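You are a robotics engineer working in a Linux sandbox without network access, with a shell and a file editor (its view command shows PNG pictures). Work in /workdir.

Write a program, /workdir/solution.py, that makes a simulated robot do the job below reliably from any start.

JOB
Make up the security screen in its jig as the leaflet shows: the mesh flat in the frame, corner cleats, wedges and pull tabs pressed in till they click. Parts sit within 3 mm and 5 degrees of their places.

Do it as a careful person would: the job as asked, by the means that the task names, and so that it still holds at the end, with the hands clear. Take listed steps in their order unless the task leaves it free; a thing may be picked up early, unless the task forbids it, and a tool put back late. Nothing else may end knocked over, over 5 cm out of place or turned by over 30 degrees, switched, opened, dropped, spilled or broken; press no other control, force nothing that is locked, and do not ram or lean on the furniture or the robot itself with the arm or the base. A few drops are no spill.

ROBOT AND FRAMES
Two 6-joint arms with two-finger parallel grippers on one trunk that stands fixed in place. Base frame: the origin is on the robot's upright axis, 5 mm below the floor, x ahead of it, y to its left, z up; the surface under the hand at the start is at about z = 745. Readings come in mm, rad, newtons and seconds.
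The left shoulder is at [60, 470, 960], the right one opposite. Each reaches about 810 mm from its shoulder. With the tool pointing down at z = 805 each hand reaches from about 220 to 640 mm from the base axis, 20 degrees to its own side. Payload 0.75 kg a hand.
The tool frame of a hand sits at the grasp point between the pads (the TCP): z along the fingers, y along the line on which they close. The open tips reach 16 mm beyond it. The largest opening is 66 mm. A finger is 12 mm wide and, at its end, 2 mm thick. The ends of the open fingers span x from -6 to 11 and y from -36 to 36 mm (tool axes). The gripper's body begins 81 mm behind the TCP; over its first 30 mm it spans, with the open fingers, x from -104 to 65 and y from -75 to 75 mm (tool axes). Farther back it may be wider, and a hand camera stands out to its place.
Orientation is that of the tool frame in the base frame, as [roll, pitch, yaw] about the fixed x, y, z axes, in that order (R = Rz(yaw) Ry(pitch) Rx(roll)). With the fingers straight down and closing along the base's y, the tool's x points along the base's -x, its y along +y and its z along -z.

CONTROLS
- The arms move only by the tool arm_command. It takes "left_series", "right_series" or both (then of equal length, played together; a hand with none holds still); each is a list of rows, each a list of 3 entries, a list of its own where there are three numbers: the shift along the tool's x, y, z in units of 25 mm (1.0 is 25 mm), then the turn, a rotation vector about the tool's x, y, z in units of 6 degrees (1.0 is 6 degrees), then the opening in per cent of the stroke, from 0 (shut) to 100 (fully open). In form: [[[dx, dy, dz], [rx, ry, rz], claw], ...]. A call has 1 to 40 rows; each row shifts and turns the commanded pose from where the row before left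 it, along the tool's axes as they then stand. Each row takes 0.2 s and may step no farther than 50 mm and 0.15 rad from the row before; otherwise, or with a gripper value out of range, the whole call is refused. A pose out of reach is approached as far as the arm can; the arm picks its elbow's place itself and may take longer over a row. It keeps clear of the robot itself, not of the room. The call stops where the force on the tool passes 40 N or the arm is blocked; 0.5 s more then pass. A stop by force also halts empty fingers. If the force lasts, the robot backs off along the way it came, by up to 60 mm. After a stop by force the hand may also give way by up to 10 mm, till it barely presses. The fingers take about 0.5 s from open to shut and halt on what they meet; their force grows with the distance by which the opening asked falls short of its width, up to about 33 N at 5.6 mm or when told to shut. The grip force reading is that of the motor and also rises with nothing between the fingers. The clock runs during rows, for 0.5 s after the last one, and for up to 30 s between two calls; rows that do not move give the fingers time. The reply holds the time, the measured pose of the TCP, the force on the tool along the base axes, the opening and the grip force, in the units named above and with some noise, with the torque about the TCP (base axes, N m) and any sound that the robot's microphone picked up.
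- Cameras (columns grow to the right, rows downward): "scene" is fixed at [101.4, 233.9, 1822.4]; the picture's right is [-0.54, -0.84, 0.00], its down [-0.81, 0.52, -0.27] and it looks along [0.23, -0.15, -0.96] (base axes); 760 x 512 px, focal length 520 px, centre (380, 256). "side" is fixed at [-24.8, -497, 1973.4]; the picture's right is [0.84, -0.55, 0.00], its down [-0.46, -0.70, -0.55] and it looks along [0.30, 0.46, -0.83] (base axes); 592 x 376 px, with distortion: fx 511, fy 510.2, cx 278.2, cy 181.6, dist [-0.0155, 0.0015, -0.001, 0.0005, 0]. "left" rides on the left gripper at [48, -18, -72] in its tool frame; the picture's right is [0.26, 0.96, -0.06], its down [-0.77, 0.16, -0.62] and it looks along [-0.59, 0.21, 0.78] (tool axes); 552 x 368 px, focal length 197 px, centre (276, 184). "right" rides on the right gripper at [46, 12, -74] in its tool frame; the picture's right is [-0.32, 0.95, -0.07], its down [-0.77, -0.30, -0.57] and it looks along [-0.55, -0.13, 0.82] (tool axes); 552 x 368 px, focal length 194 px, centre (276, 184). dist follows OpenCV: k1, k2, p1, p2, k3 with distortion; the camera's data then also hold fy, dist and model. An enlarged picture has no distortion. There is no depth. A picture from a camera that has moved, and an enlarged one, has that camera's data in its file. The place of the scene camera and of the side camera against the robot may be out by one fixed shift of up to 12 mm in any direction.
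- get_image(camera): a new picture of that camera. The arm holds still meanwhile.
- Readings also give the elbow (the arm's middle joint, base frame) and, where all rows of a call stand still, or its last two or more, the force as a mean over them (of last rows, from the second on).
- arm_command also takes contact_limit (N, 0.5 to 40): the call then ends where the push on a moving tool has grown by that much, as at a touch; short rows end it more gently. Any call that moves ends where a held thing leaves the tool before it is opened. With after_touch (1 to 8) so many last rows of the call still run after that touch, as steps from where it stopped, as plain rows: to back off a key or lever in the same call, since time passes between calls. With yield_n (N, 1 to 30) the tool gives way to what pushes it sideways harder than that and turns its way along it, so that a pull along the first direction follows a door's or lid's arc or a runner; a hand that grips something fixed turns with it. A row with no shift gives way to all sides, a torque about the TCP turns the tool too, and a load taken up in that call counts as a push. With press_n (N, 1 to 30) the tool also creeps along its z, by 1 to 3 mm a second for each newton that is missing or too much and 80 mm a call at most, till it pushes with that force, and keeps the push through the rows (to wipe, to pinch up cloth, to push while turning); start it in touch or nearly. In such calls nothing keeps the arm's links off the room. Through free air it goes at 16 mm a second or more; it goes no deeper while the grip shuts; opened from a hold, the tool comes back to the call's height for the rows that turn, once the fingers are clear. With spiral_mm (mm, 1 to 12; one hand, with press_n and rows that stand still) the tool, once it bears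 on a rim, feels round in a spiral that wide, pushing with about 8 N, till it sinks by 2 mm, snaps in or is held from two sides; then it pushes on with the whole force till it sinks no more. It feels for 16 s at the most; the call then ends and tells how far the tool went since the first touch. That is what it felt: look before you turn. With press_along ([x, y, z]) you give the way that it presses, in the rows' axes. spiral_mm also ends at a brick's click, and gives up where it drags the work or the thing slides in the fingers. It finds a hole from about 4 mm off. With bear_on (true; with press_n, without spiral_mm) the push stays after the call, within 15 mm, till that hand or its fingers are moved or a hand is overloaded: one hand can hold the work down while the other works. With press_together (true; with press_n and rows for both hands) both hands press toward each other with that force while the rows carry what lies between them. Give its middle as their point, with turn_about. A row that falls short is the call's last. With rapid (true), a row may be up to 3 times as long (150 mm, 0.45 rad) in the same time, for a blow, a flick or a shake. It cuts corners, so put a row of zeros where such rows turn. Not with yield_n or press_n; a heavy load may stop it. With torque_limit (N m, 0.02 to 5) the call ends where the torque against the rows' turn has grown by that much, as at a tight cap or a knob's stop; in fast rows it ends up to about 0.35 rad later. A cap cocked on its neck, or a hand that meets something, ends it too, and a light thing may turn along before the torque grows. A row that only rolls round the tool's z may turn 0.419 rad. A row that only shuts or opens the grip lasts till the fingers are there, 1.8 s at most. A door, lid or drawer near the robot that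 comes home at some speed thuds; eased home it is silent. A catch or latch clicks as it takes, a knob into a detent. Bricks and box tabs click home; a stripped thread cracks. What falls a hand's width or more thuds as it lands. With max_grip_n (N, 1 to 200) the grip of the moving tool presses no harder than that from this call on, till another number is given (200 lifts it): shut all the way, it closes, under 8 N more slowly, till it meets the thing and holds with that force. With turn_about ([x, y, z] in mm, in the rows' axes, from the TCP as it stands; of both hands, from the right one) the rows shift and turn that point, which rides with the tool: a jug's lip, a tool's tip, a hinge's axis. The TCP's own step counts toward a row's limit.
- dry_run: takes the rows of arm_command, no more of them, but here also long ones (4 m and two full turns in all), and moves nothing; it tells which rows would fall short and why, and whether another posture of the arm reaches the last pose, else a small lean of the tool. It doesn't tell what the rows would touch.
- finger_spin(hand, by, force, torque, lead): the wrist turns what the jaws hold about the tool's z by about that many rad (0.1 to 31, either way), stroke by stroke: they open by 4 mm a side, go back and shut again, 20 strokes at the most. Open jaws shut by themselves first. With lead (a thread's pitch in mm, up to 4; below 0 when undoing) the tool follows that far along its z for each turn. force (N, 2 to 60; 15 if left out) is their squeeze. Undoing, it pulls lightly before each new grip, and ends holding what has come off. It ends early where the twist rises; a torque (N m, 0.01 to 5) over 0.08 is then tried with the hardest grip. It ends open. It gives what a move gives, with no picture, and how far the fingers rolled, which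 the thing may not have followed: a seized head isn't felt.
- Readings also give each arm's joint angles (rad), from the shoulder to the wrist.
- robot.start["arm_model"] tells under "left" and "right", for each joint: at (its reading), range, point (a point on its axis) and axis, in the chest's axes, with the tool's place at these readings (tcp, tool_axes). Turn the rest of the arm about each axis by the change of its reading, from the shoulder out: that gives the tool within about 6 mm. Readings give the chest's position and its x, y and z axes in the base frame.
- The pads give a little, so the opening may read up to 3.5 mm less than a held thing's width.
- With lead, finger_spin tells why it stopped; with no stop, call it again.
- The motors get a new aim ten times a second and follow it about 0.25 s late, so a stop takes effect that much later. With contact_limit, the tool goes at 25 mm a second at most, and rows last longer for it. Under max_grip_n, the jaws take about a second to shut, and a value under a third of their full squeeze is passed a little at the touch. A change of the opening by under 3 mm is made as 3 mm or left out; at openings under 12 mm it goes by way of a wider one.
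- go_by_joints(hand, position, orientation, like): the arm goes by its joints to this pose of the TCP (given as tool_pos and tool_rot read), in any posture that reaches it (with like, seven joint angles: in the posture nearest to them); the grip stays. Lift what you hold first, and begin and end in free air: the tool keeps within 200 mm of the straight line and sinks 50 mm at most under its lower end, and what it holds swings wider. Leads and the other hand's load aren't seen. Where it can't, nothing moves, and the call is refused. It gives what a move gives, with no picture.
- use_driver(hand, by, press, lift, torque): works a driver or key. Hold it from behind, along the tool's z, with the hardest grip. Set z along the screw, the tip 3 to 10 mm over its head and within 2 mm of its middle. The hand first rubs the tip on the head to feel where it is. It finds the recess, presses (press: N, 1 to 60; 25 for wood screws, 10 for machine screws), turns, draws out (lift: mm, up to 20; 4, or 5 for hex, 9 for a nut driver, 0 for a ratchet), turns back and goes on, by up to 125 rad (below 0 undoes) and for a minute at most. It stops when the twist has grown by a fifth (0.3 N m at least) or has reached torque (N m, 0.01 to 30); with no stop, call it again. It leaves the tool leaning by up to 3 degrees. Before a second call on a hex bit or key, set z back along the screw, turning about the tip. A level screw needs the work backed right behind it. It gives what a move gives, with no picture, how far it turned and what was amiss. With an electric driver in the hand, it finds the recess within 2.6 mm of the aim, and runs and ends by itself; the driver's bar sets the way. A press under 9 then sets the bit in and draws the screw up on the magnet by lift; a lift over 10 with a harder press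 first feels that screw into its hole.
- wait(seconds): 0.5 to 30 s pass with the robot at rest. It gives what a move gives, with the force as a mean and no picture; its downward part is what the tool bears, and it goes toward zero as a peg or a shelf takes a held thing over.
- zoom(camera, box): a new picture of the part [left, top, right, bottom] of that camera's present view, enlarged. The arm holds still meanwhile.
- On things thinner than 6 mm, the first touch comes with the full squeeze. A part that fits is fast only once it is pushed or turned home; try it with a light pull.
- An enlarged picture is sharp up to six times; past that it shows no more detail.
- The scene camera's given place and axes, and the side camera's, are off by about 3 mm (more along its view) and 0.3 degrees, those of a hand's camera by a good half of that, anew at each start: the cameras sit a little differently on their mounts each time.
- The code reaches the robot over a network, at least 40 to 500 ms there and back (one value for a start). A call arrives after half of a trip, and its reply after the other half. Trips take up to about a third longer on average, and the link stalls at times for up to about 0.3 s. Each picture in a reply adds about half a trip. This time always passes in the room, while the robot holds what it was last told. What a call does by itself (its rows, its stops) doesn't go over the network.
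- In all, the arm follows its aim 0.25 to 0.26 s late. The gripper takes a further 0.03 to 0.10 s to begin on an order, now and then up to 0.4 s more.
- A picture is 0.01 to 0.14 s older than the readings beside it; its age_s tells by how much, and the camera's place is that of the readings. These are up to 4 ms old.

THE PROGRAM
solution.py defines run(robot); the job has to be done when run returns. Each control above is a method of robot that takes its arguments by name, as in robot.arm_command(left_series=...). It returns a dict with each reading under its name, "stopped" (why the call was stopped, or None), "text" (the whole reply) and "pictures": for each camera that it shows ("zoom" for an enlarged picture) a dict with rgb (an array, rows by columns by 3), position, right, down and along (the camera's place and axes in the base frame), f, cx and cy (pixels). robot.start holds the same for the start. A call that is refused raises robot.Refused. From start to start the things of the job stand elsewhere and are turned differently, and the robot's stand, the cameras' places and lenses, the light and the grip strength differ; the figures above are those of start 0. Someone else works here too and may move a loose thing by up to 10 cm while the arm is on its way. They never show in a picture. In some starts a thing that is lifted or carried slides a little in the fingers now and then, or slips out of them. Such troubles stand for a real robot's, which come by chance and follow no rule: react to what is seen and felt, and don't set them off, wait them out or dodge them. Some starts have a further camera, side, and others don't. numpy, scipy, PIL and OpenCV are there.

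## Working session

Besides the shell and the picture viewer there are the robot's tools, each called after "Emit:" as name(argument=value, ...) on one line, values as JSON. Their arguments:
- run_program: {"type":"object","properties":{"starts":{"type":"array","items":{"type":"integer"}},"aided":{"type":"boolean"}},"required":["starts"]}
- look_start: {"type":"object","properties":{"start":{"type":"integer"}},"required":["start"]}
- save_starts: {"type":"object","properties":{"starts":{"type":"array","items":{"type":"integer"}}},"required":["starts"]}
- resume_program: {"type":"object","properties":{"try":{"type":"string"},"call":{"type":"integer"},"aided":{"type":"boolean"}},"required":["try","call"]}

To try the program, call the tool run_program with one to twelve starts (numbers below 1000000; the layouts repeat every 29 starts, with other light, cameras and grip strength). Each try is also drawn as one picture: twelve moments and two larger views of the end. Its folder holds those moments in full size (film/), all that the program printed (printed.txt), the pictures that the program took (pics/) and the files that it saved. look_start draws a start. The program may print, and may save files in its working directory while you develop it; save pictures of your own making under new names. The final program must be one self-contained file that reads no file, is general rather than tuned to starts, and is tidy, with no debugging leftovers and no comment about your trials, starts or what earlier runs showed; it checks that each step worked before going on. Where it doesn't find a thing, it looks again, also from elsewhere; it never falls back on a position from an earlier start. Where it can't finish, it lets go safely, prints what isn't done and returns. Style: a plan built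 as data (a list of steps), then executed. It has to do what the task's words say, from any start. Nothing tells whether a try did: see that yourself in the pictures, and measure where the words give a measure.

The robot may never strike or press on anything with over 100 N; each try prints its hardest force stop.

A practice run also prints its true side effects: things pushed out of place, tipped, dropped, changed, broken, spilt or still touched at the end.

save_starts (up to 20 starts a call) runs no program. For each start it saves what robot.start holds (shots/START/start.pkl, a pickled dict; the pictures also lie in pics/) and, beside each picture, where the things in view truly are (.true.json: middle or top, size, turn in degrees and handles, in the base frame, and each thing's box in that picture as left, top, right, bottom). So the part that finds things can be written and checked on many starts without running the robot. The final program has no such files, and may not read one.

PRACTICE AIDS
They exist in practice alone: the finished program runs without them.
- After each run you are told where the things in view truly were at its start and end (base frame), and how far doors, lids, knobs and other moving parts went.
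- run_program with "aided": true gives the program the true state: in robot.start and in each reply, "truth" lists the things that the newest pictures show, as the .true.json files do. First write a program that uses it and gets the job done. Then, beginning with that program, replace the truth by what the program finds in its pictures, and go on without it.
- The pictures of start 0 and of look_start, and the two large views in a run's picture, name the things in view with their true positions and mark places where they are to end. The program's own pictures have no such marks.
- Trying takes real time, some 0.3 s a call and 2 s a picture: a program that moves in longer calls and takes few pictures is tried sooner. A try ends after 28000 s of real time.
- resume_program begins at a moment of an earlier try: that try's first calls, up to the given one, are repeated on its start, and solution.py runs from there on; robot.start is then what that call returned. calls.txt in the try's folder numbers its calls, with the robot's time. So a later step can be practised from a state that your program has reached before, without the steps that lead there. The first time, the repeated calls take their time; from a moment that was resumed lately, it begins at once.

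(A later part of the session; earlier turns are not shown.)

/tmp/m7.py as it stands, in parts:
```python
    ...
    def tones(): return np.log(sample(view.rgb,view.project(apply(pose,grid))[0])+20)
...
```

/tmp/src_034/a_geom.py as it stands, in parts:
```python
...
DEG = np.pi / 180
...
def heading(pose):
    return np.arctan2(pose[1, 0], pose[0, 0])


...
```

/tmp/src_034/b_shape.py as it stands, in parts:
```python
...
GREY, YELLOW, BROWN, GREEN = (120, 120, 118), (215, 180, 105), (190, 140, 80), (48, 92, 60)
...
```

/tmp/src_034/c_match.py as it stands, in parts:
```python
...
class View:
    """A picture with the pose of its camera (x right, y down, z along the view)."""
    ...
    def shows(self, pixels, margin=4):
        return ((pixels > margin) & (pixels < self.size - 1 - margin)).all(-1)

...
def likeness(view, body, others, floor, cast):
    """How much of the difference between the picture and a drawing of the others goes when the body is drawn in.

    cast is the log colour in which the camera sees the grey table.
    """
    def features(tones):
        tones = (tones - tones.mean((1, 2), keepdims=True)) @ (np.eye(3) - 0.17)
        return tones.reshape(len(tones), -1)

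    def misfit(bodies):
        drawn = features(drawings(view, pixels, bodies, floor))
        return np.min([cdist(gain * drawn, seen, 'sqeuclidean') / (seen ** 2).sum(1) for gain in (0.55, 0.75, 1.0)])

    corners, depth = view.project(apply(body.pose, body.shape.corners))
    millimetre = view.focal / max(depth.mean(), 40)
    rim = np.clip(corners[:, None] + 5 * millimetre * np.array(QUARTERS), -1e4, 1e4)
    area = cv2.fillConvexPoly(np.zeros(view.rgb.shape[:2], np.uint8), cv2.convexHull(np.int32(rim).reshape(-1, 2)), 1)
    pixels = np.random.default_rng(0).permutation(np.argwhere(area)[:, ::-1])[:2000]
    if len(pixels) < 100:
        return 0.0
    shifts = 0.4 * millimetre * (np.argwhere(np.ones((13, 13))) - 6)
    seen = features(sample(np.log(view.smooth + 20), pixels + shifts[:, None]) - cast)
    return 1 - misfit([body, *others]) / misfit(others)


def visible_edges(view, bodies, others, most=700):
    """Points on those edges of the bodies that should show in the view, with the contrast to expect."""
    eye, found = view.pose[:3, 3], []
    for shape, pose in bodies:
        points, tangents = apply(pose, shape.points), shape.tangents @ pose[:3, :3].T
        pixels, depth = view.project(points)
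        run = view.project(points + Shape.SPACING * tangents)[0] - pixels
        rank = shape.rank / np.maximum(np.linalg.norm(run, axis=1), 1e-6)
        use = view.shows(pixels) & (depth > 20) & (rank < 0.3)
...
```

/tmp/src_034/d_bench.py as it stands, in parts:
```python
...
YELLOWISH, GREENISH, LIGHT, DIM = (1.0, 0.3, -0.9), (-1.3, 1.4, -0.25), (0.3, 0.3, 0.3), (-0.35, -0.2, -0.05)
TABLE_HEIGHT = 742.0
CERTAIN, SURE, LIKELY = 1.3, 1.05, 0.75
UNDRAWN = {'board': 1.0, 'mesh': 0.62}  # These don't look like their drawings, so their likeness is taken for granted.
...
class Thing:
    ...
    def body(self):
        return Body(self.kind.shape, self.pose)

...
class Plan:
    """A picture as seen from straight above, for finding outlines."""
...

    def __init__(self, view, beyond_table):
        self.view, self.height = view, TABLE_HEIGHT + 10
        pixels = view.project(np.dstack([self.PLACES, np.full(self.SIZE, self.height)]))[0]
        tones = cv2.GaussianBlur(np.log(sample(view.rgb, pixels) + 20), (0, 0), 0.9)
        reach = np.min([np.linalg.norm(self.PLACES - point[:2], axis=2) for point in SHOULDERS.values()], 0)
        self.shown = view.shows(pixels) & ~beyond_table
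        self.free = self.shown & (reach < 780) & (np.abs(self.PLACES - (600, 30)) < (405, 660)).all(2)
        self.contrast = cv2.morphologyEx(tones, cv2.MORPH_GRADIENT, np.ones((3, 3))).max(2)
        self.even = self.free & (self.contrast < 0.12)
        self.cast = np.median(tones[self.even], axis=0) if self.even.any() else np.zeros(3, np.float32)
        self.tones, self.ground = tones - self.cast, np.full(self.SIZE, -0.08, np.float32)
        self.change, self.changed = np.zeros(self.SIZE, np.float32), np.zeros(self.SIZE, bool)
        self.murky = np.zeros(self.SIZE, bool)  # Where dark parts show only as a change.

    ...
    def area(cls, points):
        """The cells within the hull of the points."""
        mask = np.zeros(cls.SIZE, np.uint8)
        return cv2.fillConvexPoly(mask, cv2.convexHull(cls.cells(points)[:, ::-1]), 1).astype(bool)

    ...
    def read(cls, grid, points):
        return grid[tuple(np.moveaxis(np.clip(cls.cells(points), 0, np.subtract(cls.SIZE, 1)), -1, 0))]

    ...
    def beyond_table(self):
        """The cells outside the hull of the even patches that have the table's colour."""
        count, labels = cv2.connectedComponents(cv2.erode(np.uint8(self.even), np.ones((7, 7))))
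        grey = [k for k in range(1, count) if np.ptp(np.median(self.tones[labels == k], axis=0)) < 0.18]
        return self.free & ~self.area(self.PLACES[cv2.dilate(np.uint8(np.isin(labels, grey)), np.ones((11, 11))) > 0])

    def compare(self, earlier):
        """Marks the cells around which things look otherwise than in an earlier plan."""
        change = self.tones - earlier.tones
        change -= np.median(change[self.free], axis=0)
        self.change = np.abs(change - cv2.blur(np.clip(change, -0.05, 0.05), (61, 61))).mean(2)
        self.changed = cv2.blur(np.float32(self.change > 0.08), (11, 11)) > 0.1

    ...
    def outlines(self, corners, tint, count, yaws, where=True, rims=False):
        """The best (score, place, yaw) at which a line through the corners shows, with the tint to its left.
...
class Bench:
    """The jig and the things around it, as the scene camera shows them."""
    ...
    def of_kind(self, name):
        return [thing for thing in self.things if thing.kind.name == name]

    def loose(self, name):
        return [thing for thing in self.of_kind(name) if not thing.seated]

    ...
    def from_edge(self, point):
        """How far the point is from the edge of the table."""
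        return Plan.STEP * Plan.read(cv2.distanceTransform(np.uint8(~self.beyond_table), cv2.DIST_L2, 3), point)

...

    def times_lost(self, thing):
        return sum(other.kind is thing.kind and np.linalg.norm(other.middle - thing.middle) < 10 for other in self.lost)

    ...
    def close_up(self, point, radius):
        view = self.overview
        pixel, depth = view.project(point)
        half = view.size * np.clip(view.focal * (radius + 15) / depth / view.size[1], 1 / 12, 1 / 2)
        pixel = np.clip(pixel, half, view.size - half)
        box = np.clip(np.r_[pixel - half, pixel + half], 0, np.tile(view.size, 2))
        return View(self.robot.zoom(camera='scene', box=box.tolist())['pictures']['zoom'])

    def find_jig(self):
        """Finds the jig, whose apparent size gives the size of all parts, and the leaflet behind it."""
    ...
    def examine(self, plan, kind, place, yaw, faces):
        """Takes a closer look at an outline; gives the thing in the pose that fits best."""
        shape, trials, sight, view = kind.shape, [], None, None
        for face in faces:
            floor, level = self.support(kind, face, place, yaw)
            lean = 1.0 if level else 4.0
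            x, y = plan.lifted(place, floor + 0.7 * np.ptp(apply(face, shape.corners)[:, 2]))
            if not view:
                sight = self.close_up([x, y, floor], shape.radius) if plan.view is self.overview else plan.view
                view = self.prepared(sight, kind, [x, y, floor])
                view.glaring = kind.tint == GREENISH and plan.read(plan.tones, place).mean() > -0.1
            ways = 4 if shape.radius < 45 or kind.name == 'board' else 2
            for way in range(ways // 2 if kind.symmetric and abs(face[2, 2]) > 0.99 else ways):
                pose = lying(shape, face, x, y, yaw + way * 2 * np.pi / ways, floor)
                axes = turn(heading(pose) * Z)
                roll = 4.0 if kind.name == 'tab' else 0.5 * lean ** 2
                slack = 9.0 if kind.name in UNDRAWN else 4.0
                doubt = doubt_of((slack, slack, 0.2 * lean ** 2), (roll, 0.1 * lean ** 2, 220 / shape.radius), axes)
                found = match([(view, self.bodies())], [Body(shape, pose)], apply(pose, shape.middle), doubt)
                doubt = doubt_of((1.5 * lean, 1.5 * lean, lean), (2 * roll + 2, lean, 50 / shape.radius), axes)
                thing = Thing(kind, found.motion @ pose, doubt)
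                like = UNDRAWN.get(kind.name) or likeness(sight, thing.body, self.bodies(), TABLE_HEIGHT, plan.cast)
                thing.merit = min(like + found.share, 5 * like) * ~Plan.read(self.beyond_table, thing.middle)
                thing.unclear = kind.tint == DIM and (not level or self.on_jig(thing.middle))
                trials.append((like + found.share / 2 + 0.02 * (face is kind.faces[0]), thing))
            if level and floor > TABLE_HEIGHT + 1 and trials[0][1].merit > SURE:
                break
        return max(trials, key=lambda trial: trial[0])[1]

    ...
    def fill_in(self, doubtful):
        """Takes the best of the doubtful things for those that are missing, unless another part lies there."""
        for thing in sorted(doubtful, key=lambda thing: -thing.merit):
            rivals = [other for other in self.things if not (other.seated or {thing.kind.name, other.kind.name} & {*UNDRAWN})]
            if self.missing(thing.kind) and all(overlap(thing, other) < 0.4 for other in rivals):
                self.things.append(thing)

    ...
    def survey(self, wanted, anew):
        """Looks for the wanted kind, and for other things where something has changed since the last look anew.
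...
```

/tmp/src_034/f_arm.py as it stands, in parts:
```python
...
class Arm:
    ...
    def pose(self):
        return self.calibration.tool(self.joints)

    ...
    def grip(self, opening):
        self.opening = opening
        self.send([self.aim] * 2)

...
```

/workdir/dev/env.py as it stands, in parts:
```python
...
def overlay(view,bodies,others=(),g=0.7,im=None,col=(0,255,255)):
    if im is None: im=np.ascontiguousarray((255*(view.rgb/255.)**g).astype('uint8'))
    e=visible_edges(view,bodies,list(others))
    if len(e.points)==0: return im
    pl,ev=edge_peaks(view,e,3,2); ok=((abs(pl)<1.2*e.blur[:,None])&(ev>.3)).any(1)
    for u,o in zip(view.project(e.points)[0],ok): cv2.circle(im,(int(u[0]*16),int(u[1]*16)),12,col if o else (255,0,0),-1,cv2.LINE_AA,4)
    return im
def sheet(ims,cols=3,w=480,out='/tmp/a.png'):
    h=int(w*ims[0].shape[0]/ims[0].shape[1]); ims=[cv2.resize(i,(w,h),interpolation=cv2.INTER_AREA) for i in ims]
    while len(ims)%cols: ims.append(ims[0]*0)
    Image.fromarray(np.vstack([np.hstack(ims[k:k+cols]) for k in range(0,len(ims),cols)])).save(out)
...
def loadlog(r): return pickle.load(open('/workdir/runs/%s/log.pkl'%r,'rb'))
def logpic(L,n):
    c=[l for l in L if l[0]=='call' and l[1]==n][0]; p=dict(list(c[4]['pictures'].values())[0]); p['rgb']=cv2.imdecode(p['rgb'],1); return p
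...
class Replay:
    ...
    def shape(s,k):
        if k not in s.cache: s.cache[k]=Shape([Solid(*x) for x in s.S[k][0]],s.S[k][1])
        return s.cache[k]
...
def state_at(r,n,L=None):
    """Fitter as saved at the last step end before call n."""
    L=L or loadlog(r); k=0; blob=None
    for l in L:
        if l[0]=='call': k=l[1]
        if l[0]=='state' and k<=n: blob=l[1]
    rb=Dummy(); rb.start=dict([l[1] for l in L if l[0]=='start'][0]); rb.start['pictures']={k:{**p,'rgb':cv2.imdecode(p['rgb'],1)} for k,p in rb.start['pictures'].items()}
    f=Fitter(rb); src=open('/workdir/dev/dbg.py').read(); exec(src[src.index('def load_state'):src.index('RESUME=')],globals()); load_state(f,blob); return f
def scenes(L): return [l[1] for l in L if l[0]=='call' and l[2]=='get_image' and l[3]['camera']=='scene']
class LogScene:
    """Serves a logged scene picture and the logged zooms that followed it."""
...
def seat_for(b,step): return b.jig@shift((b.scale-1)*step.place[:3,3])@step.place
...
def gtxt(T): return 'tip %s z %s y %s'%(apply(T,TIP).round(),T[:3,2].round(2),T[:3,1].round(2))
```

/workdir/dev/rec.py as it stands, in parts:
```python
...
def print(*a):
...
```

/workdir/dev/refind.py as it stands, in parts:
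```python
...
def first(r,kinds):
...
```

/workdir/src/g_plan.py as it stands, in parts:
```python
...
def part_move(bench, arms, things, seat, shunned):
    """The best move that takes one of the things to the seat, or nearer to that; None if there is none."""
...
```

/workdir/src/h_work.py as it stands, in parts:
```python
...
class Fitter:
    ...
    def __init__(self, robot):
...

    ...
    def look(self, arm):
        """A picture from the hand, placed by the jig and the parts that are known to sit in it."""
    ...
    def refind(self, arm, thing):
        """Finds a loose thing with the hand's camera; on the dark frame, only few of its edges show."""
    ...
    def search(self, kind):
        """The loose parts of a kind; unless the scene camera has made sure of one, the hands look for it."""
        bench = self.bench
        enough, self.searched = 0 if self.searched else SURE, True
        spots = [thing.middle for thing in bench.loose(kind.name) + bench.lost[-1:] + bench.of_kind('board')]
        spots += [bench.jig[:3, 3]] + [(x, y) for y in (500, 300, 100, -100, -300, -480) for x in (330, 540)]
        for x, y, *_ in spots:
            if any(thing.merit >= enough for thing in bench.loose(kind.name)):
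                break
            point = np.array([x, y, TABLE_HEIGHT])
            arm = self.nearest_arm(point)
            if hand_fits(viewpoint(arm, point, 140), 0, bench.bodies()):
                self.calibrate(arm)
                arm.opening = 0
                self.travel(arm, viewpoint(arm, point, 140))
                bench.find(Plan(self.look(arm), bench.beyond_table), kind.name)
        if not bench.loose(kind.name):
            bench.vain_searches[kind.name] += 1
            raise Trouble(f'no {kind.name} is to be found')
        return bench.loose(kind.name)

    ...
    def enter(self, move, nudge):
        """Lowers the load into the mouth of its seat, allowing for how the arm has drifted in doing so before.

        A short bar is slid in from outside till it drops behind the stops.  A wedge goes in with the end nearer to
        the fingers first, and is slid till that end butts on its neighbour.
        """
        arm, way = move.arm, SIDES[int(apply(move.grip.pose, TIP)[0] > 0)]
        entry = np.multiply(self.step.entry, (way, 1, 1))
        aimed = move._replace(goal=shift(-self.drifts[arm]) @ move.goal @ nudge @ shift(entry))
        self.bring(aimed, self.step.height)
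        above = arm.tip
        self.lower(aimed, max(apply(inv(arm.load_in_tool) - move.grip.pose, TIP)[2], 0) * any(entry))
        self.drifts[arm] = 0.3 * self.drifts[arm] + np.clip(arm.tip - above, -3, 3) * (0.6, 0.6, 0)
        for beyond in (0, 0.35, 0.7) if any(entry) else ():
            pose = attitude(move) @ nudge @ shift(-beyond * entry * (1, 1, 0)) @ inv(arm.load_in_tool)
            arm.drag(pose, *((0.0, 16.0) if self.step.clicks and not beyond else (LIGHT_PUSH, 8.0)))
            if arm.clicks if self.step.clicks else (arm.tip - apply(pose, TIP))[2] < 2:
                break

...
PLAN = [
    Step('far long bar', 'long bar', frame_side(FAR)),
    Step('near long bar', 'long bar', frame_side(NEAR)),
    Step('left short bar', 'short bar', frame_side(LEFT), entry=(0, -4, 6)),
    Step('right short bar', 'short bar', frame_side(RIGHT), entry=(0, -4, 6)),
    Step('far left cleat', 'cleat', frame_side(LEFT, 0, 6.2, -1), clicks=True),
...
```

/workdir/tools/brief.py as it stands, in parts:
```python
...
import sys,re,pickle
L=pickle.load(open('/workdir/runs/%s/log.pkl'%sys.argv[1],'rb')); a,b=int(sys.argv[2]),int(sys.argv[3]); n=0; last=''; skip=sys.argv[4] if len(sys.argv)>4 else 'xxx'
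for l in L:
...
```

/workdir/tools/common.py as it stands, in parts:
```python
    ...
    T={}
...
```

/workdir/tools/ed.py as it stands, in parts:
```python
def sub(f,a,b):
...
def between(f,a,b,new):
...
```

```bash
cd /workdir && cat > /tmp/e2.py <<'EOF'
exec(open('/workdir/tools/ed.py').read())
sub('h_work.py',"""TIP)[2], 0) * any(entry))""","""TIP)[2], 0) * self.step.clicks)""")
sub('d_bench.py',"""    def __init__(self, view, beyond_table):""","""    def __init__(self, view, off_table):""")
sub('d_bench.py',"""view.shows(pixels) & ~beyond_table""","""view.shows(pixels) & ~off_table""")
EOF
python3 /tmp/e2.py; grep -n "beyond_table" src/*.py dev/*.py | grep -v "^dev/t_" | cut -c1-200; cat > /tmp/t1.py <<'EOF'
exec(open('/workdir/dev/env.py').read())
L=loadlog('034_start27'); f=state_at('034_start27',447,L); b=f.bench; b.robot=LogScene(L,448)
plan=b.look(); im=np.uint8(np.clip(np.exp(plan.tones+plan.cast)-20,0,255)); im[b.beyond_table]=im[b.beyond_table]//2+np.uint8([100,0,0]); im[~plan.free&~b.beyond_table]//=2
Image.fromarray(cv2.resize(im[::-1,::-1],None,fx=1.5,fy=1.5)).save('/tmp/a.png')
EOF
python3 /tmp/t1.py
```

```text
src/d_bench.py:100:    def beyond_table(self):
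src/d_bench.py:173:        self.beyond_table = np.zeros(Plan.SIZE, bool)
src/d_bench.py:193:        return Plan.STEP * Plan.read(cv2.distanceTransform(np.uint8(~self.beyond_table), cv2.DIST_L2, 3), point)
src/d_bench.py:213:        return Plan(self.overview, self.beyond_table)
src/d_bench.py:241:        self.scale, self.kinds, self.beyond_table = scale, part_kinds(scale), plan.beyond_table()
src/d_bench.py:319:                thing.merit = min(like + found.share, 5 * like) * ~Plan.read(self.beyond_table, thing.middle)
src/h_work.py:153:                bench.find(Plan(self.look(arm), bench.beyond_table), kind.name)
dev/dbg.py:18:    LOG.append(('state',pickle.dumps((A,T,(b.footprints,np.packbits(b.beyond_table),b.earlier.tones.astype('f2')),b.scale,{k:v.pose for k,v in b.fixtures.items()}))))
dev/dbg.py:23:        fp,bt,tn=fp; b.beyond_table=np.unpackbits(bt).reshape(Plan.SIZE)>0; b.earlier=Plan.__new__(Plan); b.earlier.tones=tn.astype('f4')
dev/env.py:110:    s,F,T,fp,bt,con=pickle.load(open('/workdir/dev/b2/%d.pkl'%i,'rb')); b=Bench(None); b.scale=s; b.kinds=part_kinds(s); b.footprints=fp; b.beyond_table=np.unpackbits(bt).reshape(Plan.S
dev/mkbench.py:5:    pickle.dump((b.scale,{k:v.pose for k,v in b.fixtures.items()},[(t.kind.name,t.pose,t.merit,t.unclear) for t in b.things],b.footprints,np.packbits(b.beyond_table),b.latest.contrast
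```

View /tmp/a.png

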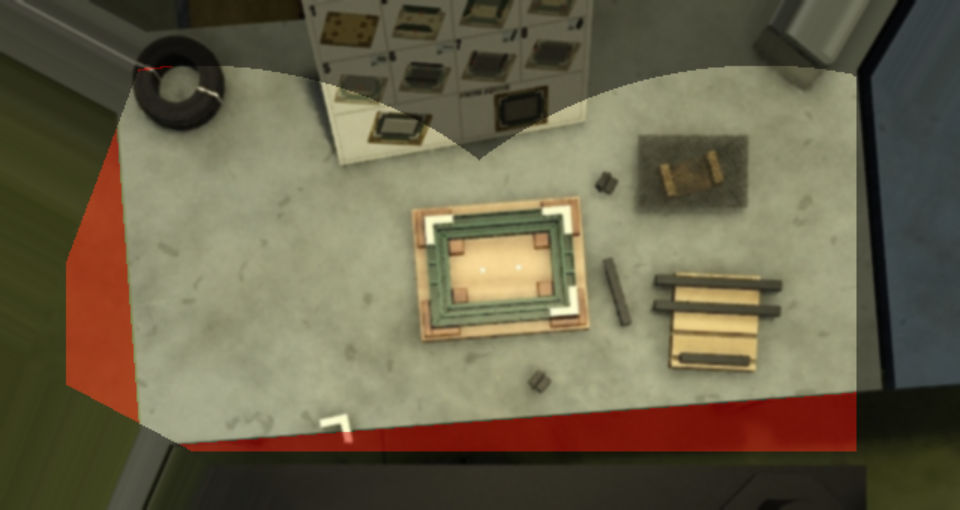

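```bash
cd /workdir && cat > /tmp/e3.py <<'EOF'
exec(open('/workdir/tools/ed.py').read())
sub('d_bench.py',"""    def __init__(self, view, off_table):""","""    def __init__(self, view, beyond_table):""")
sub('d_bench.py',"""view.shows(pixels) & ~off_table""","""view.shows(pixels) & ~beyond_table""")
between('d_bench.py',"    def beyond_table(self):","    def compare(",'''    def beyond_table(self):
        """The cells too far outside the hull of the even patches that have the table's colour for a part to jut over."""
        count, labels = cv2.connectedComponents(cv2.erode(np.uint8(self.even), np.ones((7, 7))))
        grey = [k for k in range(1, count) if np.ptp(np.median(self.tones[labels == k], axis=0)) < 0.18]
        table = self.area(self.PLACES[np.isin(labels, grey)])
        return cv2.distanceTransform(np.uint8(~table), cv2.DIST_L2, 5) * self.STEP > 13 + OVERHANG

''')
sub('d_bench.py',"TABLE_HEIGHT = 742.0\n","TABLE_HEIGHT, OVERHANG = 742.0, 25.0\n")
sub('d_bench.py',"""        return Plan.STEP * Plan.read(cv2.distanceTransform(np.uint8(~self.beyond_table), cv2.DIST_L2, 3), point)""",
"""        return Plan.STEP * Plan.read(cv2.distanceTransform(np.uint8(~self.beyond_table), cv2.DIST_L2, 5), point) - OVERHANG""")
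EOF
python3 /tmp/e3.py; cat > /tmp/t1.py <<'EOF'
exec(open('/workdir/dev/env.py').read())
L=loadlog('034_start27'); f=state_at('034_start27',447,L); b=f.bench
b.beyond_table[:]=False; b.robot=LogScene(L,scenes(L)[0]); b.beyond_table=b.look().beyond_table()
b.robot=LogScene(L,448); b.survey('cleat',True)
for t in b.loose('cleat'): print(t.middle,t.merit,b.from_edge(t.middle))
print([ (t['centre'],t['tilt']) for t in b.robot.truth if 'cleat' in t['name']])
s=PLAN[7]; m=part_move(b,f.arms,b.loose('cleat'),seat_for(b,s),[])
print(m and (m.cost,m.arm.side,m.manner,gtxt(m.thing.pose@m.grip.pose)))
EOF
python3 /tmp/t1.py
```

```text
[230.62 237.97 749.83] 1.2261387609702064 2.5
[([235.0, 240.0, 754.0], 0), ([447.0, -135.0, 773.0], 0), ([565.0, 69.0, 773.0], 0), ([580.0, -124.0, 773.0], 0)]
(np.float64(0.06531087830260525), 'left', 'seat', 'tip [233. 222. 752.] z [-0.17 -0.04 -0.98] y [-0.21  0.98  0.  ]')
```

```bash
cd /workdir && ls runs/*/log.pkl | sed 's/runs\///;s/\/log.pkl//;s/_start/s/' | tr '\n' ' '; df -h /workdir | tail -1; time python3 dev/t_survey2.py 034s227 034s27; cat dev/refind.py | head -40
```

```text
003s0 004s0 007s0 008s0 008s1 008s10 008s11 008s12 008s14 008s3 008s4 008s5 008s7 008s8 008s9 009s0 010s0 011s0 012s0 012s1 012s3 013s0 014s1 016s0 016s3 016s9 018s0 018s11 018s12 018s14 018s4 018s5 018s7 018s9 019s0 019s1 019s10 019s12 019s13 019s2 019s3 019s5 019s6 019s8 020s0 020s1 020s13 021s0 021s1 021s12 021s3 021s4 021s5 021s8 021s9 022s0 022s1 022s10 022s11 022s12 022s13 022s2 022s4 022s5 022s6 022s7 022s8 023s58 023s59 023s60 023s61 023s62 023s63 023s64 023s65 023s66 023s68 023s70 023s71 024s58 024s59 024s60 024s61 024s62 024s64 024s65 024s66 024s68 024s70 024s71 025s101 025s87 025s88 025s89 025s90 025s91 025s92 025s93 025s95 025s96 025s98 025s99 026s117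 026s118 026s120 026s121 026s123 026s124 026s125 026s126 026s127 026s128 026s129 026s130 028s145 028s146 028s147 028s148 028s150 028s151 028s153 028s154 028s155 028s157 028s158 028s159 029s158 030s158 031s158 033s176 033s192 033s193 033s194 033s195 033s197 034s213 034s218 034s219 034s220 034s221 034s222 034s225 034s227 034s229 034s251 034s27 034s28 /dev/vda        252G   27G   55G  33% /
034s227 n 16 zooms 25/26 meshgap 30  sb85
034s27 n 16 zooms 24/25 meshgap 30  c123
exec(open('/workdir/dev/env.py').read())
def traced(b,kinds):
    ex=Bench.examine
    def examine(s,plan,kind,place,yaw,faces):
        t=ex(s,plan,kind,place,yaw,faces)
        if kind.name in kinds: print('  exam',kind.name,place,'yaw %.0f'%(yaw/DEG),'->',t.middle.round(),'merit %.2f'%t.merit,'up %.1f'%t.pose[2,2])
        return t
    Bench.examine=examine
def first(r,kinds):
    L=loadlog(r); S=scenes(L); b=Bench(LogScene(L,S[0])); b.find_jig(); b.robot=LogScene(L,S[1]); traced(b,kinds); b.survey('long bar',True)
    print([(t.kind.name,t.middle[:2].round().tolist(),round(t.merit,2)) for t in b.things if t.kind.name in kinds]); return b
real	0m45.559s
user	0m45.266s
sys	0m1.690s
```

```bash
cd /workdir && cat > /tmp/t1.py <<'EOF'
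exec(open('/workdir/dev/refind.py').read())
ol=Plan.outlines
def outl(s,corners,tint,*a,**k):
    r=ol(s,corners,tint,*a,**k)
    if tint==GREENISH: print('outl',[(round(float(x[0]),2),x[1].tolist()) for x in r if x[0]>.4])
    return r
Plan.outlines=outl
lk=likeness
def likeness(view,body,*a):
    r=lk(view,body,*a)
    if tuple(body.shape.colours[0])==GREEN: print('    like %.2f'%r,view.glaring)
    return r
b=first('034_start227',('long bar','short bar'))
L=loadlog('034_start227'); Image.fromarray(logpic(L,scenes(L)[1])['rgb']).save('/tmp/a.png')
EOF
python3 /tmp/t1.py
```

```text
outl [(0.95, [672.5, 327.5]), (0.89, [457.5, 337.5]), (0.77, [680.0, 342.5]), (0.64, [457.5, 322.5]), (0.61, [455.0, 352.5]), (0.6, [547.5, 302.5]), (0.57, [672.5, 312.5]), (0.55, [695.0, 412.5]), (0.54, [437.5, 322.5]), (0.54, [405.0, 260.0]), (0.53, [547.5, 287.5]), (0.53, [547.5, 270.0])]
    like 0.76 False
    like 0.24 False
  exam long bar [672.5 327.5] yaw 256 -> [676. 331. 749.] merit 1.50 up 1.0
    like 0.59 False
    like 0.15 False
  exam long bar [457.5 337.5] yaw 279 -> [457. 338. 749.] merit 1.23 up 1.0
outl [(0.91, [545.0, 330.0]), (0.87, [402.5, 290.0]), (0.72, [547.5, 345.0]), (0.68, [402.5, 275.0]), (0.6, [545.0, 315.0]), (0.53, [397.5, 305.0]), (0.51, [397.5, -325.0]), (0.51, [417.5, 290.0]), (0.49, [415.0, 325.0]), (0.48, [442.5, 280.0]), (0.47, [437.5, 300.0]), (0.47, [200.0, 205.0])]
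    like 0.72 False
    like 0.20 False
  exam short bar [545. 330.] yaw 273 -> [545. 332. 749.] merit 1.42 up 1.0
    like 0.27 False
    like 0.19 False
  exam short bar [402.5 290. ] yaw 277 -> [402. 288. 749.] merit 0.63 up 1.0
    like 0.27 False
    like 0.19 False
    like 0.20 False
    like 0.26 False
    like -0.64 False
    like -0.64 False
    like 0.16 False
    like 0.15 False
  exam short bar [402.5 290. ] yaw 277 -> [402. 288. 749.] merit 0.63 up 1.0
    like 0.30 True
    like 0.15 True
  exam short bar [402.5 275. ] yaw 268 -> [402. 287. 749.] merit 0.98 up 1.0
    like 0.13 False
    like 0.07 False
  exam short bar [397.5 305. ] yaw 286 -> [394. 305. 749.] merit 0.25 up 1.0
    like -0.58 True
    like -0.43 True
  exam short bar [ 397.5 -325. ] yaw 121 -> [ 391. -323.  764.] merit -2.17 up 1.0
    like -0.25 True
    like -0.24 True
  exam short bar [417.5 290. ] yaw 124 -> [419. 288. 749.] merit -1.20 up 1.0
    like -1.13 False
    like -0.56 False
  exam short bar [415. 325.] yaw 339 -> [422. 324. 754.] merit -2.80 up 1.0
    like -0.80 True
    like -1.98 True
  exam short bar [442.5 280. ] yaw 238 -> [438. 280. 754.] merit -3.99 up 1.0
    like -1.07 False
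    like -1.13 False
  exam short bar [437.5 300. ] yaw 307 -> [440. 302. 754.] merit -5.36 up 1.0
    like -0.14 True
    like -0.32 True
  exam short bar [200. 205.] yaw 92 -> [200. 205. 749.] merit -0.70 up 1.0
[('long bar', [676.0, 331.0], np.float64(1.65)), ('long bar', [457.0, 338.0], np.float64(1.32)), ('short bar', [545.0, 332.0], np.float64(1.53)), ('short bar', [402.0, 287.0], np.float64(0.86))]
```

View /tmp/a.png

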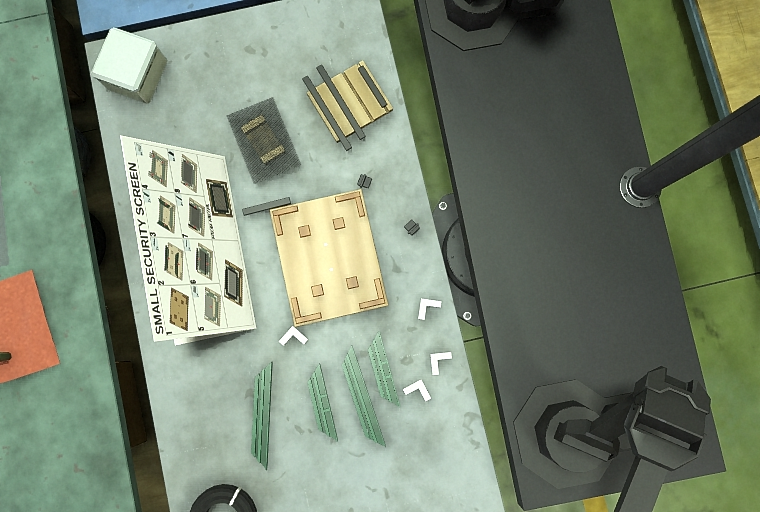

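```bash
cd /workdir && cat > /tmp/t1.py <<'EOF'
exec(open('/workdir/dev/env.py').read())
import json
out=[]
for d in sorted(glob.glob('/workdir/runs/0[23][2-9]_start*/pics/000_scene.png'))+sorted(glob.glob('/workdir/shots/*/pics/000_scene.png')): out.append(d)
print(len(out),out[:2],out[-2:])
res=[]
for r in "023s58 023s60 023s62 023s64 023s66 023s70 025s101 025s87 025s88 025s89 025s90 025s91 025s92 025s93 025s95 025s96 025s98 025s99 026s117 026s118 026s120 026s121 026s123 026s124 026s125 026s126 026s127 026s128 026s129 026s130 028s145 028s146 028s147 028s148 028s150 028s151 028s153 028s154 028s155 028s157 028s158 028s159 033s176 033s192 033s193 033s194 033s195 033s197 034s213 034s218 034s219 034s220 034s221 034s222 034s225 034s227 034s229 034s251 034s27 034s28".split():
    L=loadlog(r.replace('s','_start')); s=LogScene(L,scenes(L)[1])
    if not s.truth: continue
    p=Plan(View(s.full),np.zeros(Plan.SIZE,bool)); t=cv2.blur(p.tones.mean(2),(7,7))
    v=[round(float(p.read(t,np.array(x['centre']))),2) for x in s.truth if 'bar' in x['name']]
    res.append((max(v),r,v))
for x in sorted(res)[::-1][:30]: print(x[1],x[2],end='; ')
EOF
time python3 /tmp/t1.py
```

```text
94 ['/workdir/runs/024_start58/pics/000_scene.png', '/workdir/runs/024_start59/pics/000_scene.png'] ['/workdir/shots/8/pics/000_scene.png', '/workdir/shots/9/pics/000_scene.png']
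023s58 [0.33, -0.11, 0.09, -0.19]; 025s87 [-0.19, -0.04, -0.17, 0.0]; 033s193 [-0.44, -0.45, -0.27, -0.1]; 026s121 [-0.1, -0.18, -0.17, -0.17]; 034s219 [-0.26, -0.18, -0.16, -0.11]; 034s227 [-0.38, -0.25, -0.23, -0.15]; 034s220 [-0.31, -0.54, -0.16, -0.27]; 023s60 [-0.31, -0.17, -0.37, -0.2]; 028s155 [-0.27, -0.27, -0.41, -0.19]; 025s92 [-0.19, -0.29, -0.28, -0.36]; 033s176 [-0.26, -0.3, -0.2, -0.28]; 034s213 [-0.21, -0.45, -0.53, -0.44]; 028s146 [-0.36, -0.33, -0.51, -0.22]; 028s145 [-0.35, -0.27, -0.38, -0.25]; 026s126 [-0.27, -0.36, -0.46, -0.52]; 034s221 [-0.5, -0.28, -0.33, -0.45]; 025s101 [-0.57, -0.42, -0.38, -0.28]; 023s62 [-0.43, -0.56, -0.5, -0.29]; 028s159 [-0.54, -0.45, -0.51, -0.31]; 028s150 [-0.32, -0.37, -0.36, -0.46]; 026s130 [-0.4, -0.39, -0.33, -0.43]; 033s192 [-0.5, -0.35, -0.47, -0.38]; 028s158 [-0.5, -0.46, -0.45, -0.37]; 026s117 [-0.52, -0.52, -0.57, -0.37]; 028s148 [-0.38, -0.6, -0.5, -0.42]; 034s218 [-0.4, -0.44, -0.54, -0.58]; 033s194 [-0.68, -0.57, -0.62, -0.4]; 034s251 [-0.66, -0.74, -0.53, -0.41]; 026s128 [-0.44, -0.49, -0.41, -0.46]; 028s147 [-0.6, -0.52, -0.59, -0.43]; 
real	0m27.584s
user	0m25.437s
sys	0m2.112s
```

```bash
cd /workdir && cat > /tmp/t1.py <<'EOF'
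exec(open('/workdir/dev/env.py').read())
import inspect
src=open('/workdir/src/c_match.py').read(); s=src[src.index('def likeness'):src.index('def visible_edges')]
V={}
for w,g in ((0.17,'(0.55, 0.75, 1.0)'),(0.17,'(0.3,0.55, 0.75, 1.0)'),(0.26,'(0.55, 0.75, 1.0)'),(0.31,'(0.55, 0.75, 1.0)')):
    d=dict(globals()); exec(s.replace('0.17',str(w)).replace('(0.55, 0.75, 1.0)',g),d); V[w,g]=d['likeness']
for r in sys.argv[1:]:
    L=loadlog(r.replace('s','_start')); S=scenes(L); b=Bench(LogScene(L,S[0])); b.find_jig(); b.robot=sc=LogScene(L,S[1]); plan=b.look(); out=''
    for name in('long bar','short bar'):
        kind=b.kinds[name]
        for score,place,yaw in plan.outlines(kind.outline,kind.tint,2,(0,2*np.pi),True,True):
            rec=[]
            def likeness(*a): rec.append([f(*a) for f in V.values()]); return rec[-1][0]
            t=b.examine(plan,kind,place,yaw,kind.faces)
            out+='\n   %s tone %.2f sc %.2f m %.2f %s'%(name,plan.read(cv2.blur(plan.tones.mean(2),(7,7)),place),score,t.merit,' '.join('%.2f/%.2f'%p for p in zip(*rec)))
    print(r,out,flush=True)
EOF
(python3 /tmp/t1.py 023s58 025s87 034s227 034s27 > /tmp/o1 & python3 /tmp/t1.py 033s193 026s121 034s219 034s218 > /tmp/o2; wait; cat /tmp/o1 /tmp/o2)
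```

```text
023s58 
   long bar tone -0.14 sc 0.69 m 1.01 0.45/0.05 0.45/0.08 0.47/0.13 0.50/0.23
   long bar tone 0.11 sc 0.58 m 1.35 0.63/0.17 0.63/0.22 0.61/0.27 0.60/0.44
   short bar tone -0.19 sc 0.96 m 1.44 0.76/0.17 0.76/0.21 0.79/0.35 0.81/0.58
   short bar tone -0.09 sc 0.92 m 1.36 0.72/0.10 0.72/0.19 0.74/0.28 0.77/0.50
025s87 
   long bar tone -0.21 sc 0.92 m 1.36 0.68/0.11 0.68/0.19 0.73/0.36 0.83/0.64
   long bar tone -0.15 sc 0.92 m 1.40 0.71/0.17 0.71/0.24 0.75/0.47 0.82/0.69
   short bar tone -0.01 sc 0.85 m 1.11 0.46/0.12 0.46/0.20 0.66/0.46 0.81/0.67
   short bar tone 0.05 sc 0.84 m 1.06 0.42/0.17 0.42/0.24 0.61/0.45 0.79/0.65
034s227 
   long bar tone -0.37 sc 0.95 m 1.50 0.76/0.24 0.76/0.24 0.80/0.44 0.83/0.65
   long bar tone -0.24 sc 0.89 m 1.23 0.59/0.15 0.59/0.22 0.70/0.33 0.81/0.57
   short bar tone -0.26 sc 0.91 m 1.42 0.72/0.20 0.72/0.25 0.74/0.41 0.79/0.61
   short bar tone -0.17 sc 0.87 m 0.63 0.27/0.19 0.27/0.22 0.56/0.37 0.78/0.53
034s27 
   long bar tone -0.59 sc 0.96 m 1.61 0.77/0.21 0.77/0.21 0.73/0.27 0.74/0.49
   long bar tone -0.40 sc 0.90 m 1.42 0.68/0.26 0.68/0.26 0.67/0.35 0.76/0.58
   short bar tone -0.66 sc 0.98 m 1.55 0.77/0.28 0.77/0.28 0.75/0.37 0.75/0.54
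   short bar tone -0.63 sc 0.96 m 1.60 0.77/0.15 0.77/0.18 0.72/0.20 0.76/0.39
033s193 
   long bar tone -0.45 sc 0.98 m 1.53 0.72/0.35 0.72/0.35 0.76/0.48 0.80/0.64
   long bar tone -0.23 sc 0.88 m 1.43 0.70/0.08 0.70/0.19 0.68/0.10 0.71/0.28
   short bar tone -0.44 sc 0.96 m 1.58 0.81/0.16 0.81/0.21 0.77/0.21 0.76/0.43
   short bar tone -0.41 sc 0.76 m 1.32 0.61/0.36 0.61/0.36 0.68/0.50 0.75/0.66
026s121 
   long bar tone -0.16 sc 0.93 m 1.46 0.77/0.21 0.77/0.21 0.79/0.37 0.82/0.62
   long bar tone -0.09 sc 0.85 m 1.60 0.77/-0.01 0.77/0.09 0.77/0.05 0.79/0.24
   short bar tone -0.35 sc 0.97 m 1.60 0.84/0.17 0.84/0.20 0.83/0.30 0.82/0.57
   short bar tone -0.19 sc 0.94 m 1.49 0.81/0.24 0.81/0.24 0.82/0.38 0.84/0.59
034s219 
   long bar tone -0.17 sc 0.94 m 0.81 0.45/0.32 0.45/0.32 0.67/0.57 0.78/0.69
   long bar tone -0.24 sc 0.94 m 0.94 0.45/0.24 0.45/0.25 0.65/0.53 0.78/0.71
   short bar tone -0.23 sc 0.93 m 0.81 0.48/0.22 0.48/0.27 0.69/0.42 0.77/0.51
   short bar tone -0.15 sc 0.92 m 1.02 0.32/0.16 0.32/0.19 0.59/0.46 0.76/0.64
034s218 
   long bar tone -0.53 sc 0.98 m 1.51 0.74/0.34 0.74/0.34 0.71/0.47 0.70/0.59
   long bar tone -0.48 sc 0.98 m 1.44 0.65/0.22 0.65/0.27 0.68/0.38 0.71/0.52
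   short bar tone -0.41 sc 0.98 m 1.42 0.68/0.29 0.68/0.29 0.69/0.42 0.71/0.56
   short bar tone -0.60 sc 0.98 m 1.45 0.64/0.23 0.63/0.26 0.66/0.37 0.69/0.49
```

```bash
cd /workdir && cat > /tmp/e4.py <<'EOF'
exec(open('/workdir/tools/ed.py').read())
sub('c_match.py',"""    cast is the log colour in which the camera sees the grey table.
""","""    cast is the log colour in which the camera sees the grey table.  On the glossy bars, brightness counts for less.
""")
sub('c_match.py',"""        tones = (tones - tones.mean((1, 2), keepdims=True)) @ (np.eye(3) - 0.17)
        return tones.reshape(len(tones), -1)
""","""        weights = np.eye(3) - (0.26 if (body.shape.colours[0] == GREEN).all() else 0.17)
        return ((tones - tones.mean((1, 2), keepdims=True)) @ weights).reshape(len(tones), -1)
""")
sub('d_bench.py',"plan.read(plan.tones, place).mean() > -0.1","plan.read(cv2.blur(plan.tones, (7, 7)), place).mean() > -0.3")
sub('d_bench.py',"""        for thing in sorted(doubtful, key=lambda thing: -thing.merit):""","""        for thing in sorted(doubtful, key=lambda thing: -thing.merit - thing.kind.shape.radius / 200):""")
sub('h_work.py',"""            bench.vain_searches[kind.name] += 1
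""","""            bench.start_over(kind.name)
""")
sub('d_bench.py',"""    def times_lost(self, thing):""",'''    def start_over(self, wanted):
        """After a vain search, forgets the doubtful parts: one of them may have been taken for the wanted one."""
        self.vain_searches[wanted] += 1
        self.things = [thing for thing in self.things if thing.seated or thing.merit >= CERTAIN or thing.kind.name in UNDRAWN]

    def times_lost(self, thing):''')
EOF
python3 /tmp/e4.py; grep -n "self.colours" src/b_shape.py
(python3 dev/t_survey2.py 023s58 025s87 034s227 034s27 034s28 034s213 034s220 034s221 034s222 034s225 033s176 033s192 > /tmp/o1 & python3 dev/t_survey2.py 033s193 026s121 034s219 034s218 034s229 034s251 033s194 033s195 033s197 028s155 028s146 028s145 > /tmp/o2; wait; cat /tmp/o1 /tmp/o2)
```

```text
58:        self.colours = np.array([solid.colour for solid in solids], float)
98:        return ray[hits], length[hits], self.normals[solid[hits], entries[hits].argmax(1)], self.colours[solid[hits]]
023s58 n 15 zooms 27/27 meshgap 30  m120 lb112 b163BAD[9. 5. 3.]0/0
025s87 n 16 zooms 25/25 meshgap 30  b162BAD[-12.  -1.   3.]0/0
034s227 n 16 zooms 17/17 meshgap 30 
034s27 n 16 zooms 24/25 meshgap 30  c123
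034s28 n 16 zooms 17/17 meshgap 30 
034s213 n 16 zooms 27/27 meshgap 30  m113 t122
034s220 n 16 zooms 17/17 meshgap 30 
034s221 n 16 zooms 17/17 meshgap 30 
034s222 n 16 zooms 27/27 meshgap 30  lw?127BAD[-4.  3. 15.]89/0
034s225 n 16 zooms 17/17 meshgap 30 
033s176 n 16 zooms 17/17 meshgap 30  m112
033s192 n 16 zooms 21/27 meshgap 30  t121 t116
033s193 n 16 zooms 38/45 meshgap 30  lw?110
026s121 n 16 zooms 27/27 meshgap 30  t118
034s219 n 16 zooms 29/36 meshgap 30  m112 lw?122 b166BAD[ 9. -4. -8.]0/0
034s218 n 16 zooms 36/37 meshgap 30  sw119 t97
034s229 n 16 zooms 37/37 meshgap 26  sw115 t101
034s251 n 16 zooms 37/37 meshgap 30  lw?121BAD[-7.  2. 10.]9/0
033s194 n 16 zooms 17/17 meshgap 30  m117
033s195 n 16 zooms 18/18 meshgap 30  m120
033s197 n 16 zooms 17/17 meshgap 30 
028s155 n 16 zooms 33/33 meshgap 30  lb120 sb124
028s146 n 16 zooms 34/37 meshgap -1  m113 sw116 t114 t111
028s145 n 16 zooms 17/17 meshgap 30  m108
```

```bash
cd /workdir && cat > /tmp/t1.py <<'EOF'
exec(open('/workdir/dev/refind.py').read())
ims=[]
for r in('034_start222','034_start219'):
    L=loadlog(r); S=scenes(L); b=Bench(LogScene(L,S[0])); b.find_jig(); b.robot=LogScene(L,S[1]); b.survey('long bar',True)
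    t=[t for t in b.things if t.unclear][0]; v=b.close_up(t.middle,t.kind.shape.radius); ims.append(overlay(v,[t.body]+[x.body for x in b.of_kind('board')]))
    print(t.middle,b.of_kind('board')[0].middle,heading(b.of_kind('board')[0].pose)/DEG,heading(t.pose)/DEG,[(x['centre'],x.get('turn')) for x in b.robot.truth if 'board' in x['name'] or 'long mesh' in x['name']])
sheet(ims,2,600)
EOF
python3 /tmp/t1.py
```

```text
[ 659.32 -225.24  764.56] [ 448.52 -306.75  749.47] 81.91302198587682 178.7646764190617 [([660.0, -225.0, 753.0], None), ([464.0, -307.0, 762.0], None)]
[ 669.26 -240.05  749.34] [ 394.69 -298.24  749.73] 109.84434642729045 69.77954440464322 [([463.0, -284.0, 750.0], None), ([681.0, -246.0, 742.0], None)]
```

View /tmp/a.png

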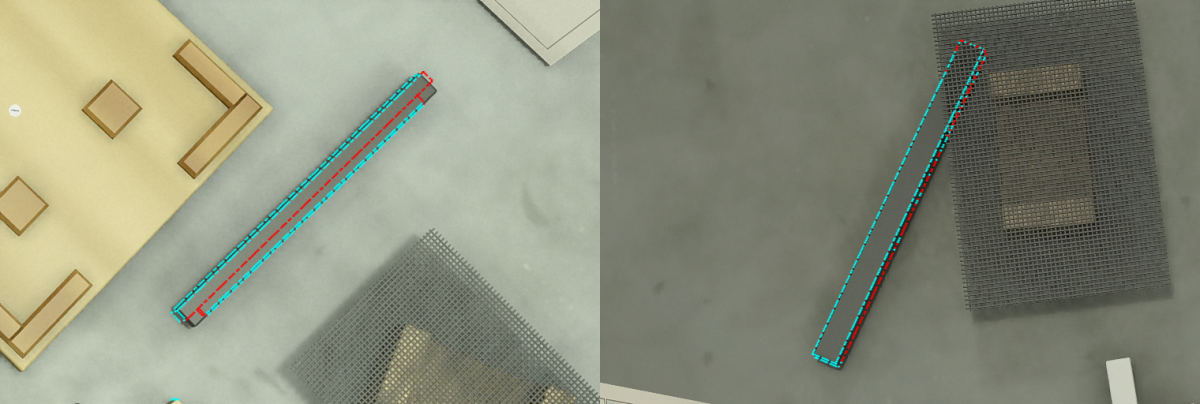

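```bash
cd /workdir && cat tools/brief.py | head -20; python3 tools/brief.py 034_start219 0 2000 | grep -n -i "step\|move\|rescue" | sed -n '1,60p' | cut -c1-170
```

```text
"""run from to: compact notes"""
import sys,re,pickle
L=pickle.load(open('/workdir/runs/%s/log.pkl'%sys.argv[1],'rb')); a,b=int(sys.argv[2]),int(sys.argv[3]); n=0; last=''; skip=sys.argv[4] if len(sys.argv)>4 else 'xxx'
for l in L:
    if l[0]=='call':
        n=l[1]
        if a<=n<=b and isinstance(l[4],dict) and l[4].get('stopped'): print(n,'STOP',re.sub(r'.*hand\): (the force.* at )?','',l[4]['stopped'])[:22])
    if l[0]=='note' and a<=n<=b and not re.search(skip,l[1]):
        t=re.sub(' +',' ',l[1].strip()).replace('[ ','[').replace('. ',' ').replace('TRUE ','')
        if t.startswith('watch_load'): last=t[10:]; continue
        if t.startswith('!') or t=='press 6.0 False': continue
        print(n,t[:140]+(last if re.match('pick|lower',t) else ''))
1:0 STEP 0 far long bar
7:123 STEP 1 near long bar
15:231 STEP 2 left short bar
21:272 STEP 3 right short bar
30:332 STEP 4 far left cleat
36:364 STEP 5 far right cleat
45:410 STEP 6 near right cleat
54:455 STEP 7 near left cleat
63:497 STEP 8 mesh
83:604 STEP 9 far long wedge
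96:686 STEP 10 near long wedge
102:743 STEP 11 right short wedge
111:814 STEP 12 left short wedge
123:889 STEP 13 left pull tab
132:934 STEP 14 right pull tab
```

```bash
cd /workdir && python3 tools/brief.py 034_start219 600 745 | cut -c1-170; python3 tools/brief.py 034_start222 554 800 | cut -c1-170 | head -40;  sed -n '/^def leaflet_solids/,$p' src/b_shape.py
```

```text
602 haul left cost 0.0 at [4.7 20 3.7] z [20 0.] to [471.8 35.7 767 ]
604 watch_sheet [-0 -0.4 1.3 -0 0 -0.2] [0.8 1.3]
604 STEP 9 far long wedge
606 survey lw1.6[452 -278 758] lw1.4[670 -240 749]
615 pick w 14.5 in hand [-1.4 0.3 -2.1 -0.3 -1.1 0.1] d[10 -7 -8] tilt 0 vs 2
622 lower [0.5 -0.5 1.1 -0.3 -0.2 -0.1] d[10 -5 -9] tilt 2 vs 0
624 relay right cost 4.1 at [-53.5 0 9.5] z [10 0.] to [325.5 10.5 749.3]
635 pick w 14.5 in hand [-0.4 -0.3 1.5 -0.3 -1.4 0 ] d[8 -4 -6] tilt 1 vs 1
642 lower [0.4 -0.9 1 -0.3 0 -0.2] d[10 -5 -6] tilt 1 vs 0
672 STOP 40 N (the readings are
672 press 30.0 False
676 review True [-0.2 -1.2 0.3 -0 -0 -0.1] d[9 -4 -7] tilt 0 vs 0
676 seat left cost 0.9 at [53.5 0 9.5] z [-10 0.] off [-0.2 -1.2 0.3 -0 -0 -0.1] click False
682 touch 1.0
685 press 30.0 True
686 STEP 10 near long wedge
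691 survey lw1.4[670 -240 749]
700 pick w 14.8 in hand [-0.8 0.2 -0.5 -6.5 0.5 0.5] d[11 -7 -7] tilt 2 vs 6
707 lower [0.8 0.3 -0.8 0.1 -0.2 0.1] d[9 -5 -6] tilt 4 vs 0
741 press 30.0 True
743 seat right cost 4.8 at [-24.3 0 11 ] z [28 -6.] off [-0.9 0.7 -1.4 -1.9 0.6 0.6] click True
743 STEP 11 right short wedge
745 survey sw1.4[284 -31 749] sw1.8[335 -320 758]
554 watch_sheet [0.2 -0.3 1.2 -0 -0 -0.3] [0.7 1.2]
554 STEP 9 far long wedge
555 survey lw1.6[468 -310 758] lw?1.3[659 -225 765]/89
558 inspect [-181.6 -18.5 -2.8 59 55.1 75.1]
562 touch -0.0
563 PRINT far long wedge: the long wedge was missed by the fingers
568 survey lw1.6[468 -310 758] lw?1.4[659 -232 758]
571 inspect [-186.4 -11.8 -16 4.8 6.1 87.5]
575 touch 0.4
582 lower [-2.2 0.9 1.2 -0.1 -0 -0.5]
588 survey lw1.6[468 -310 758] lw1.7[431 -61 749]
588 rescue right cost 5.5 at [0 -0.7 3.2] z [-28 -9.] to [432.6 -61.8 749.6]
598 pick w 14.0 in hand [2.1 -0.8 -1.1 0.4 -1.8 0.8] d[-5 -1 4] tilt 1 vs 2
606 lower [-0.2 2.7 2.8 -15.9 -0.2 -0.1] d[-4 -1 5] tilt 16 vs 16
634 review False [-0 0 0 0 0 0.] d[-12 0 10] tilt 49 vs 0
634 seat right cost 11.6 at [-51.9 0 11.3] z [35 0.] off [-0 0 0 0 0 0.] click False
640 touch 4.0
646 press 30.0 False
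648 review False [-0 0 0 0 0 0.] d[-14 1 10] tilt 49 vs 0
655 touch 1.1
662 press 33.0 False
664 review False [-0 0 0 0 0 0.] d[-15 1 10] tilt 49 vs 0
670 touch 1.0
676 STOP 44 N (the readings are
676 press 36.0 False
678 review False [-0 0 0 0 0 0.] d[-15 0 10] tilt 49 vs 0
681 inspect [0.2 0.8 -0.9 0.2 -1.4 -0.9]
681 PRINT far long wedge: no hand can take the long wedge as it lies
688 survey lw1.6[643 -47 766] lw1.7[431 -61 749]
695 touch 3.4
701 press 30.0 False
703 review True [0.1 -2.9 0.8 8.3 -0.2 0.3] d[-18 1 9] tilt 49 vs 8
705 inspect [0.2 -3.1 0.9 9.6 -0.1 0.4]
705 PRINT far long wedge: no hand can take the long wedge as it lies
709 survey lw1.6[647 -47 768] lw1.7[431 -61 749]
712 inspect [0.1 -3.2 0.8 10.7 -0.2 0.1]
712 PRINT far long wedge: no hand can take the long wedge as it lies
716 survey lw1.6[647 -47 768] lw1.7[431 -61 749]
719 inspect [0.2 -3 0.6 11.4 -0.1 0.3]
719 PRINT far long wedge: no hand can take the long wedge as it lies
def leaflet_solids():
    """Origin under the middle of the lower edge; it leans back along y."""
    return [Solid([[(x, 0, 0), (x, 155, 270), (x, 220, 0)] for x in (-225, 225)], WHITE)]
```

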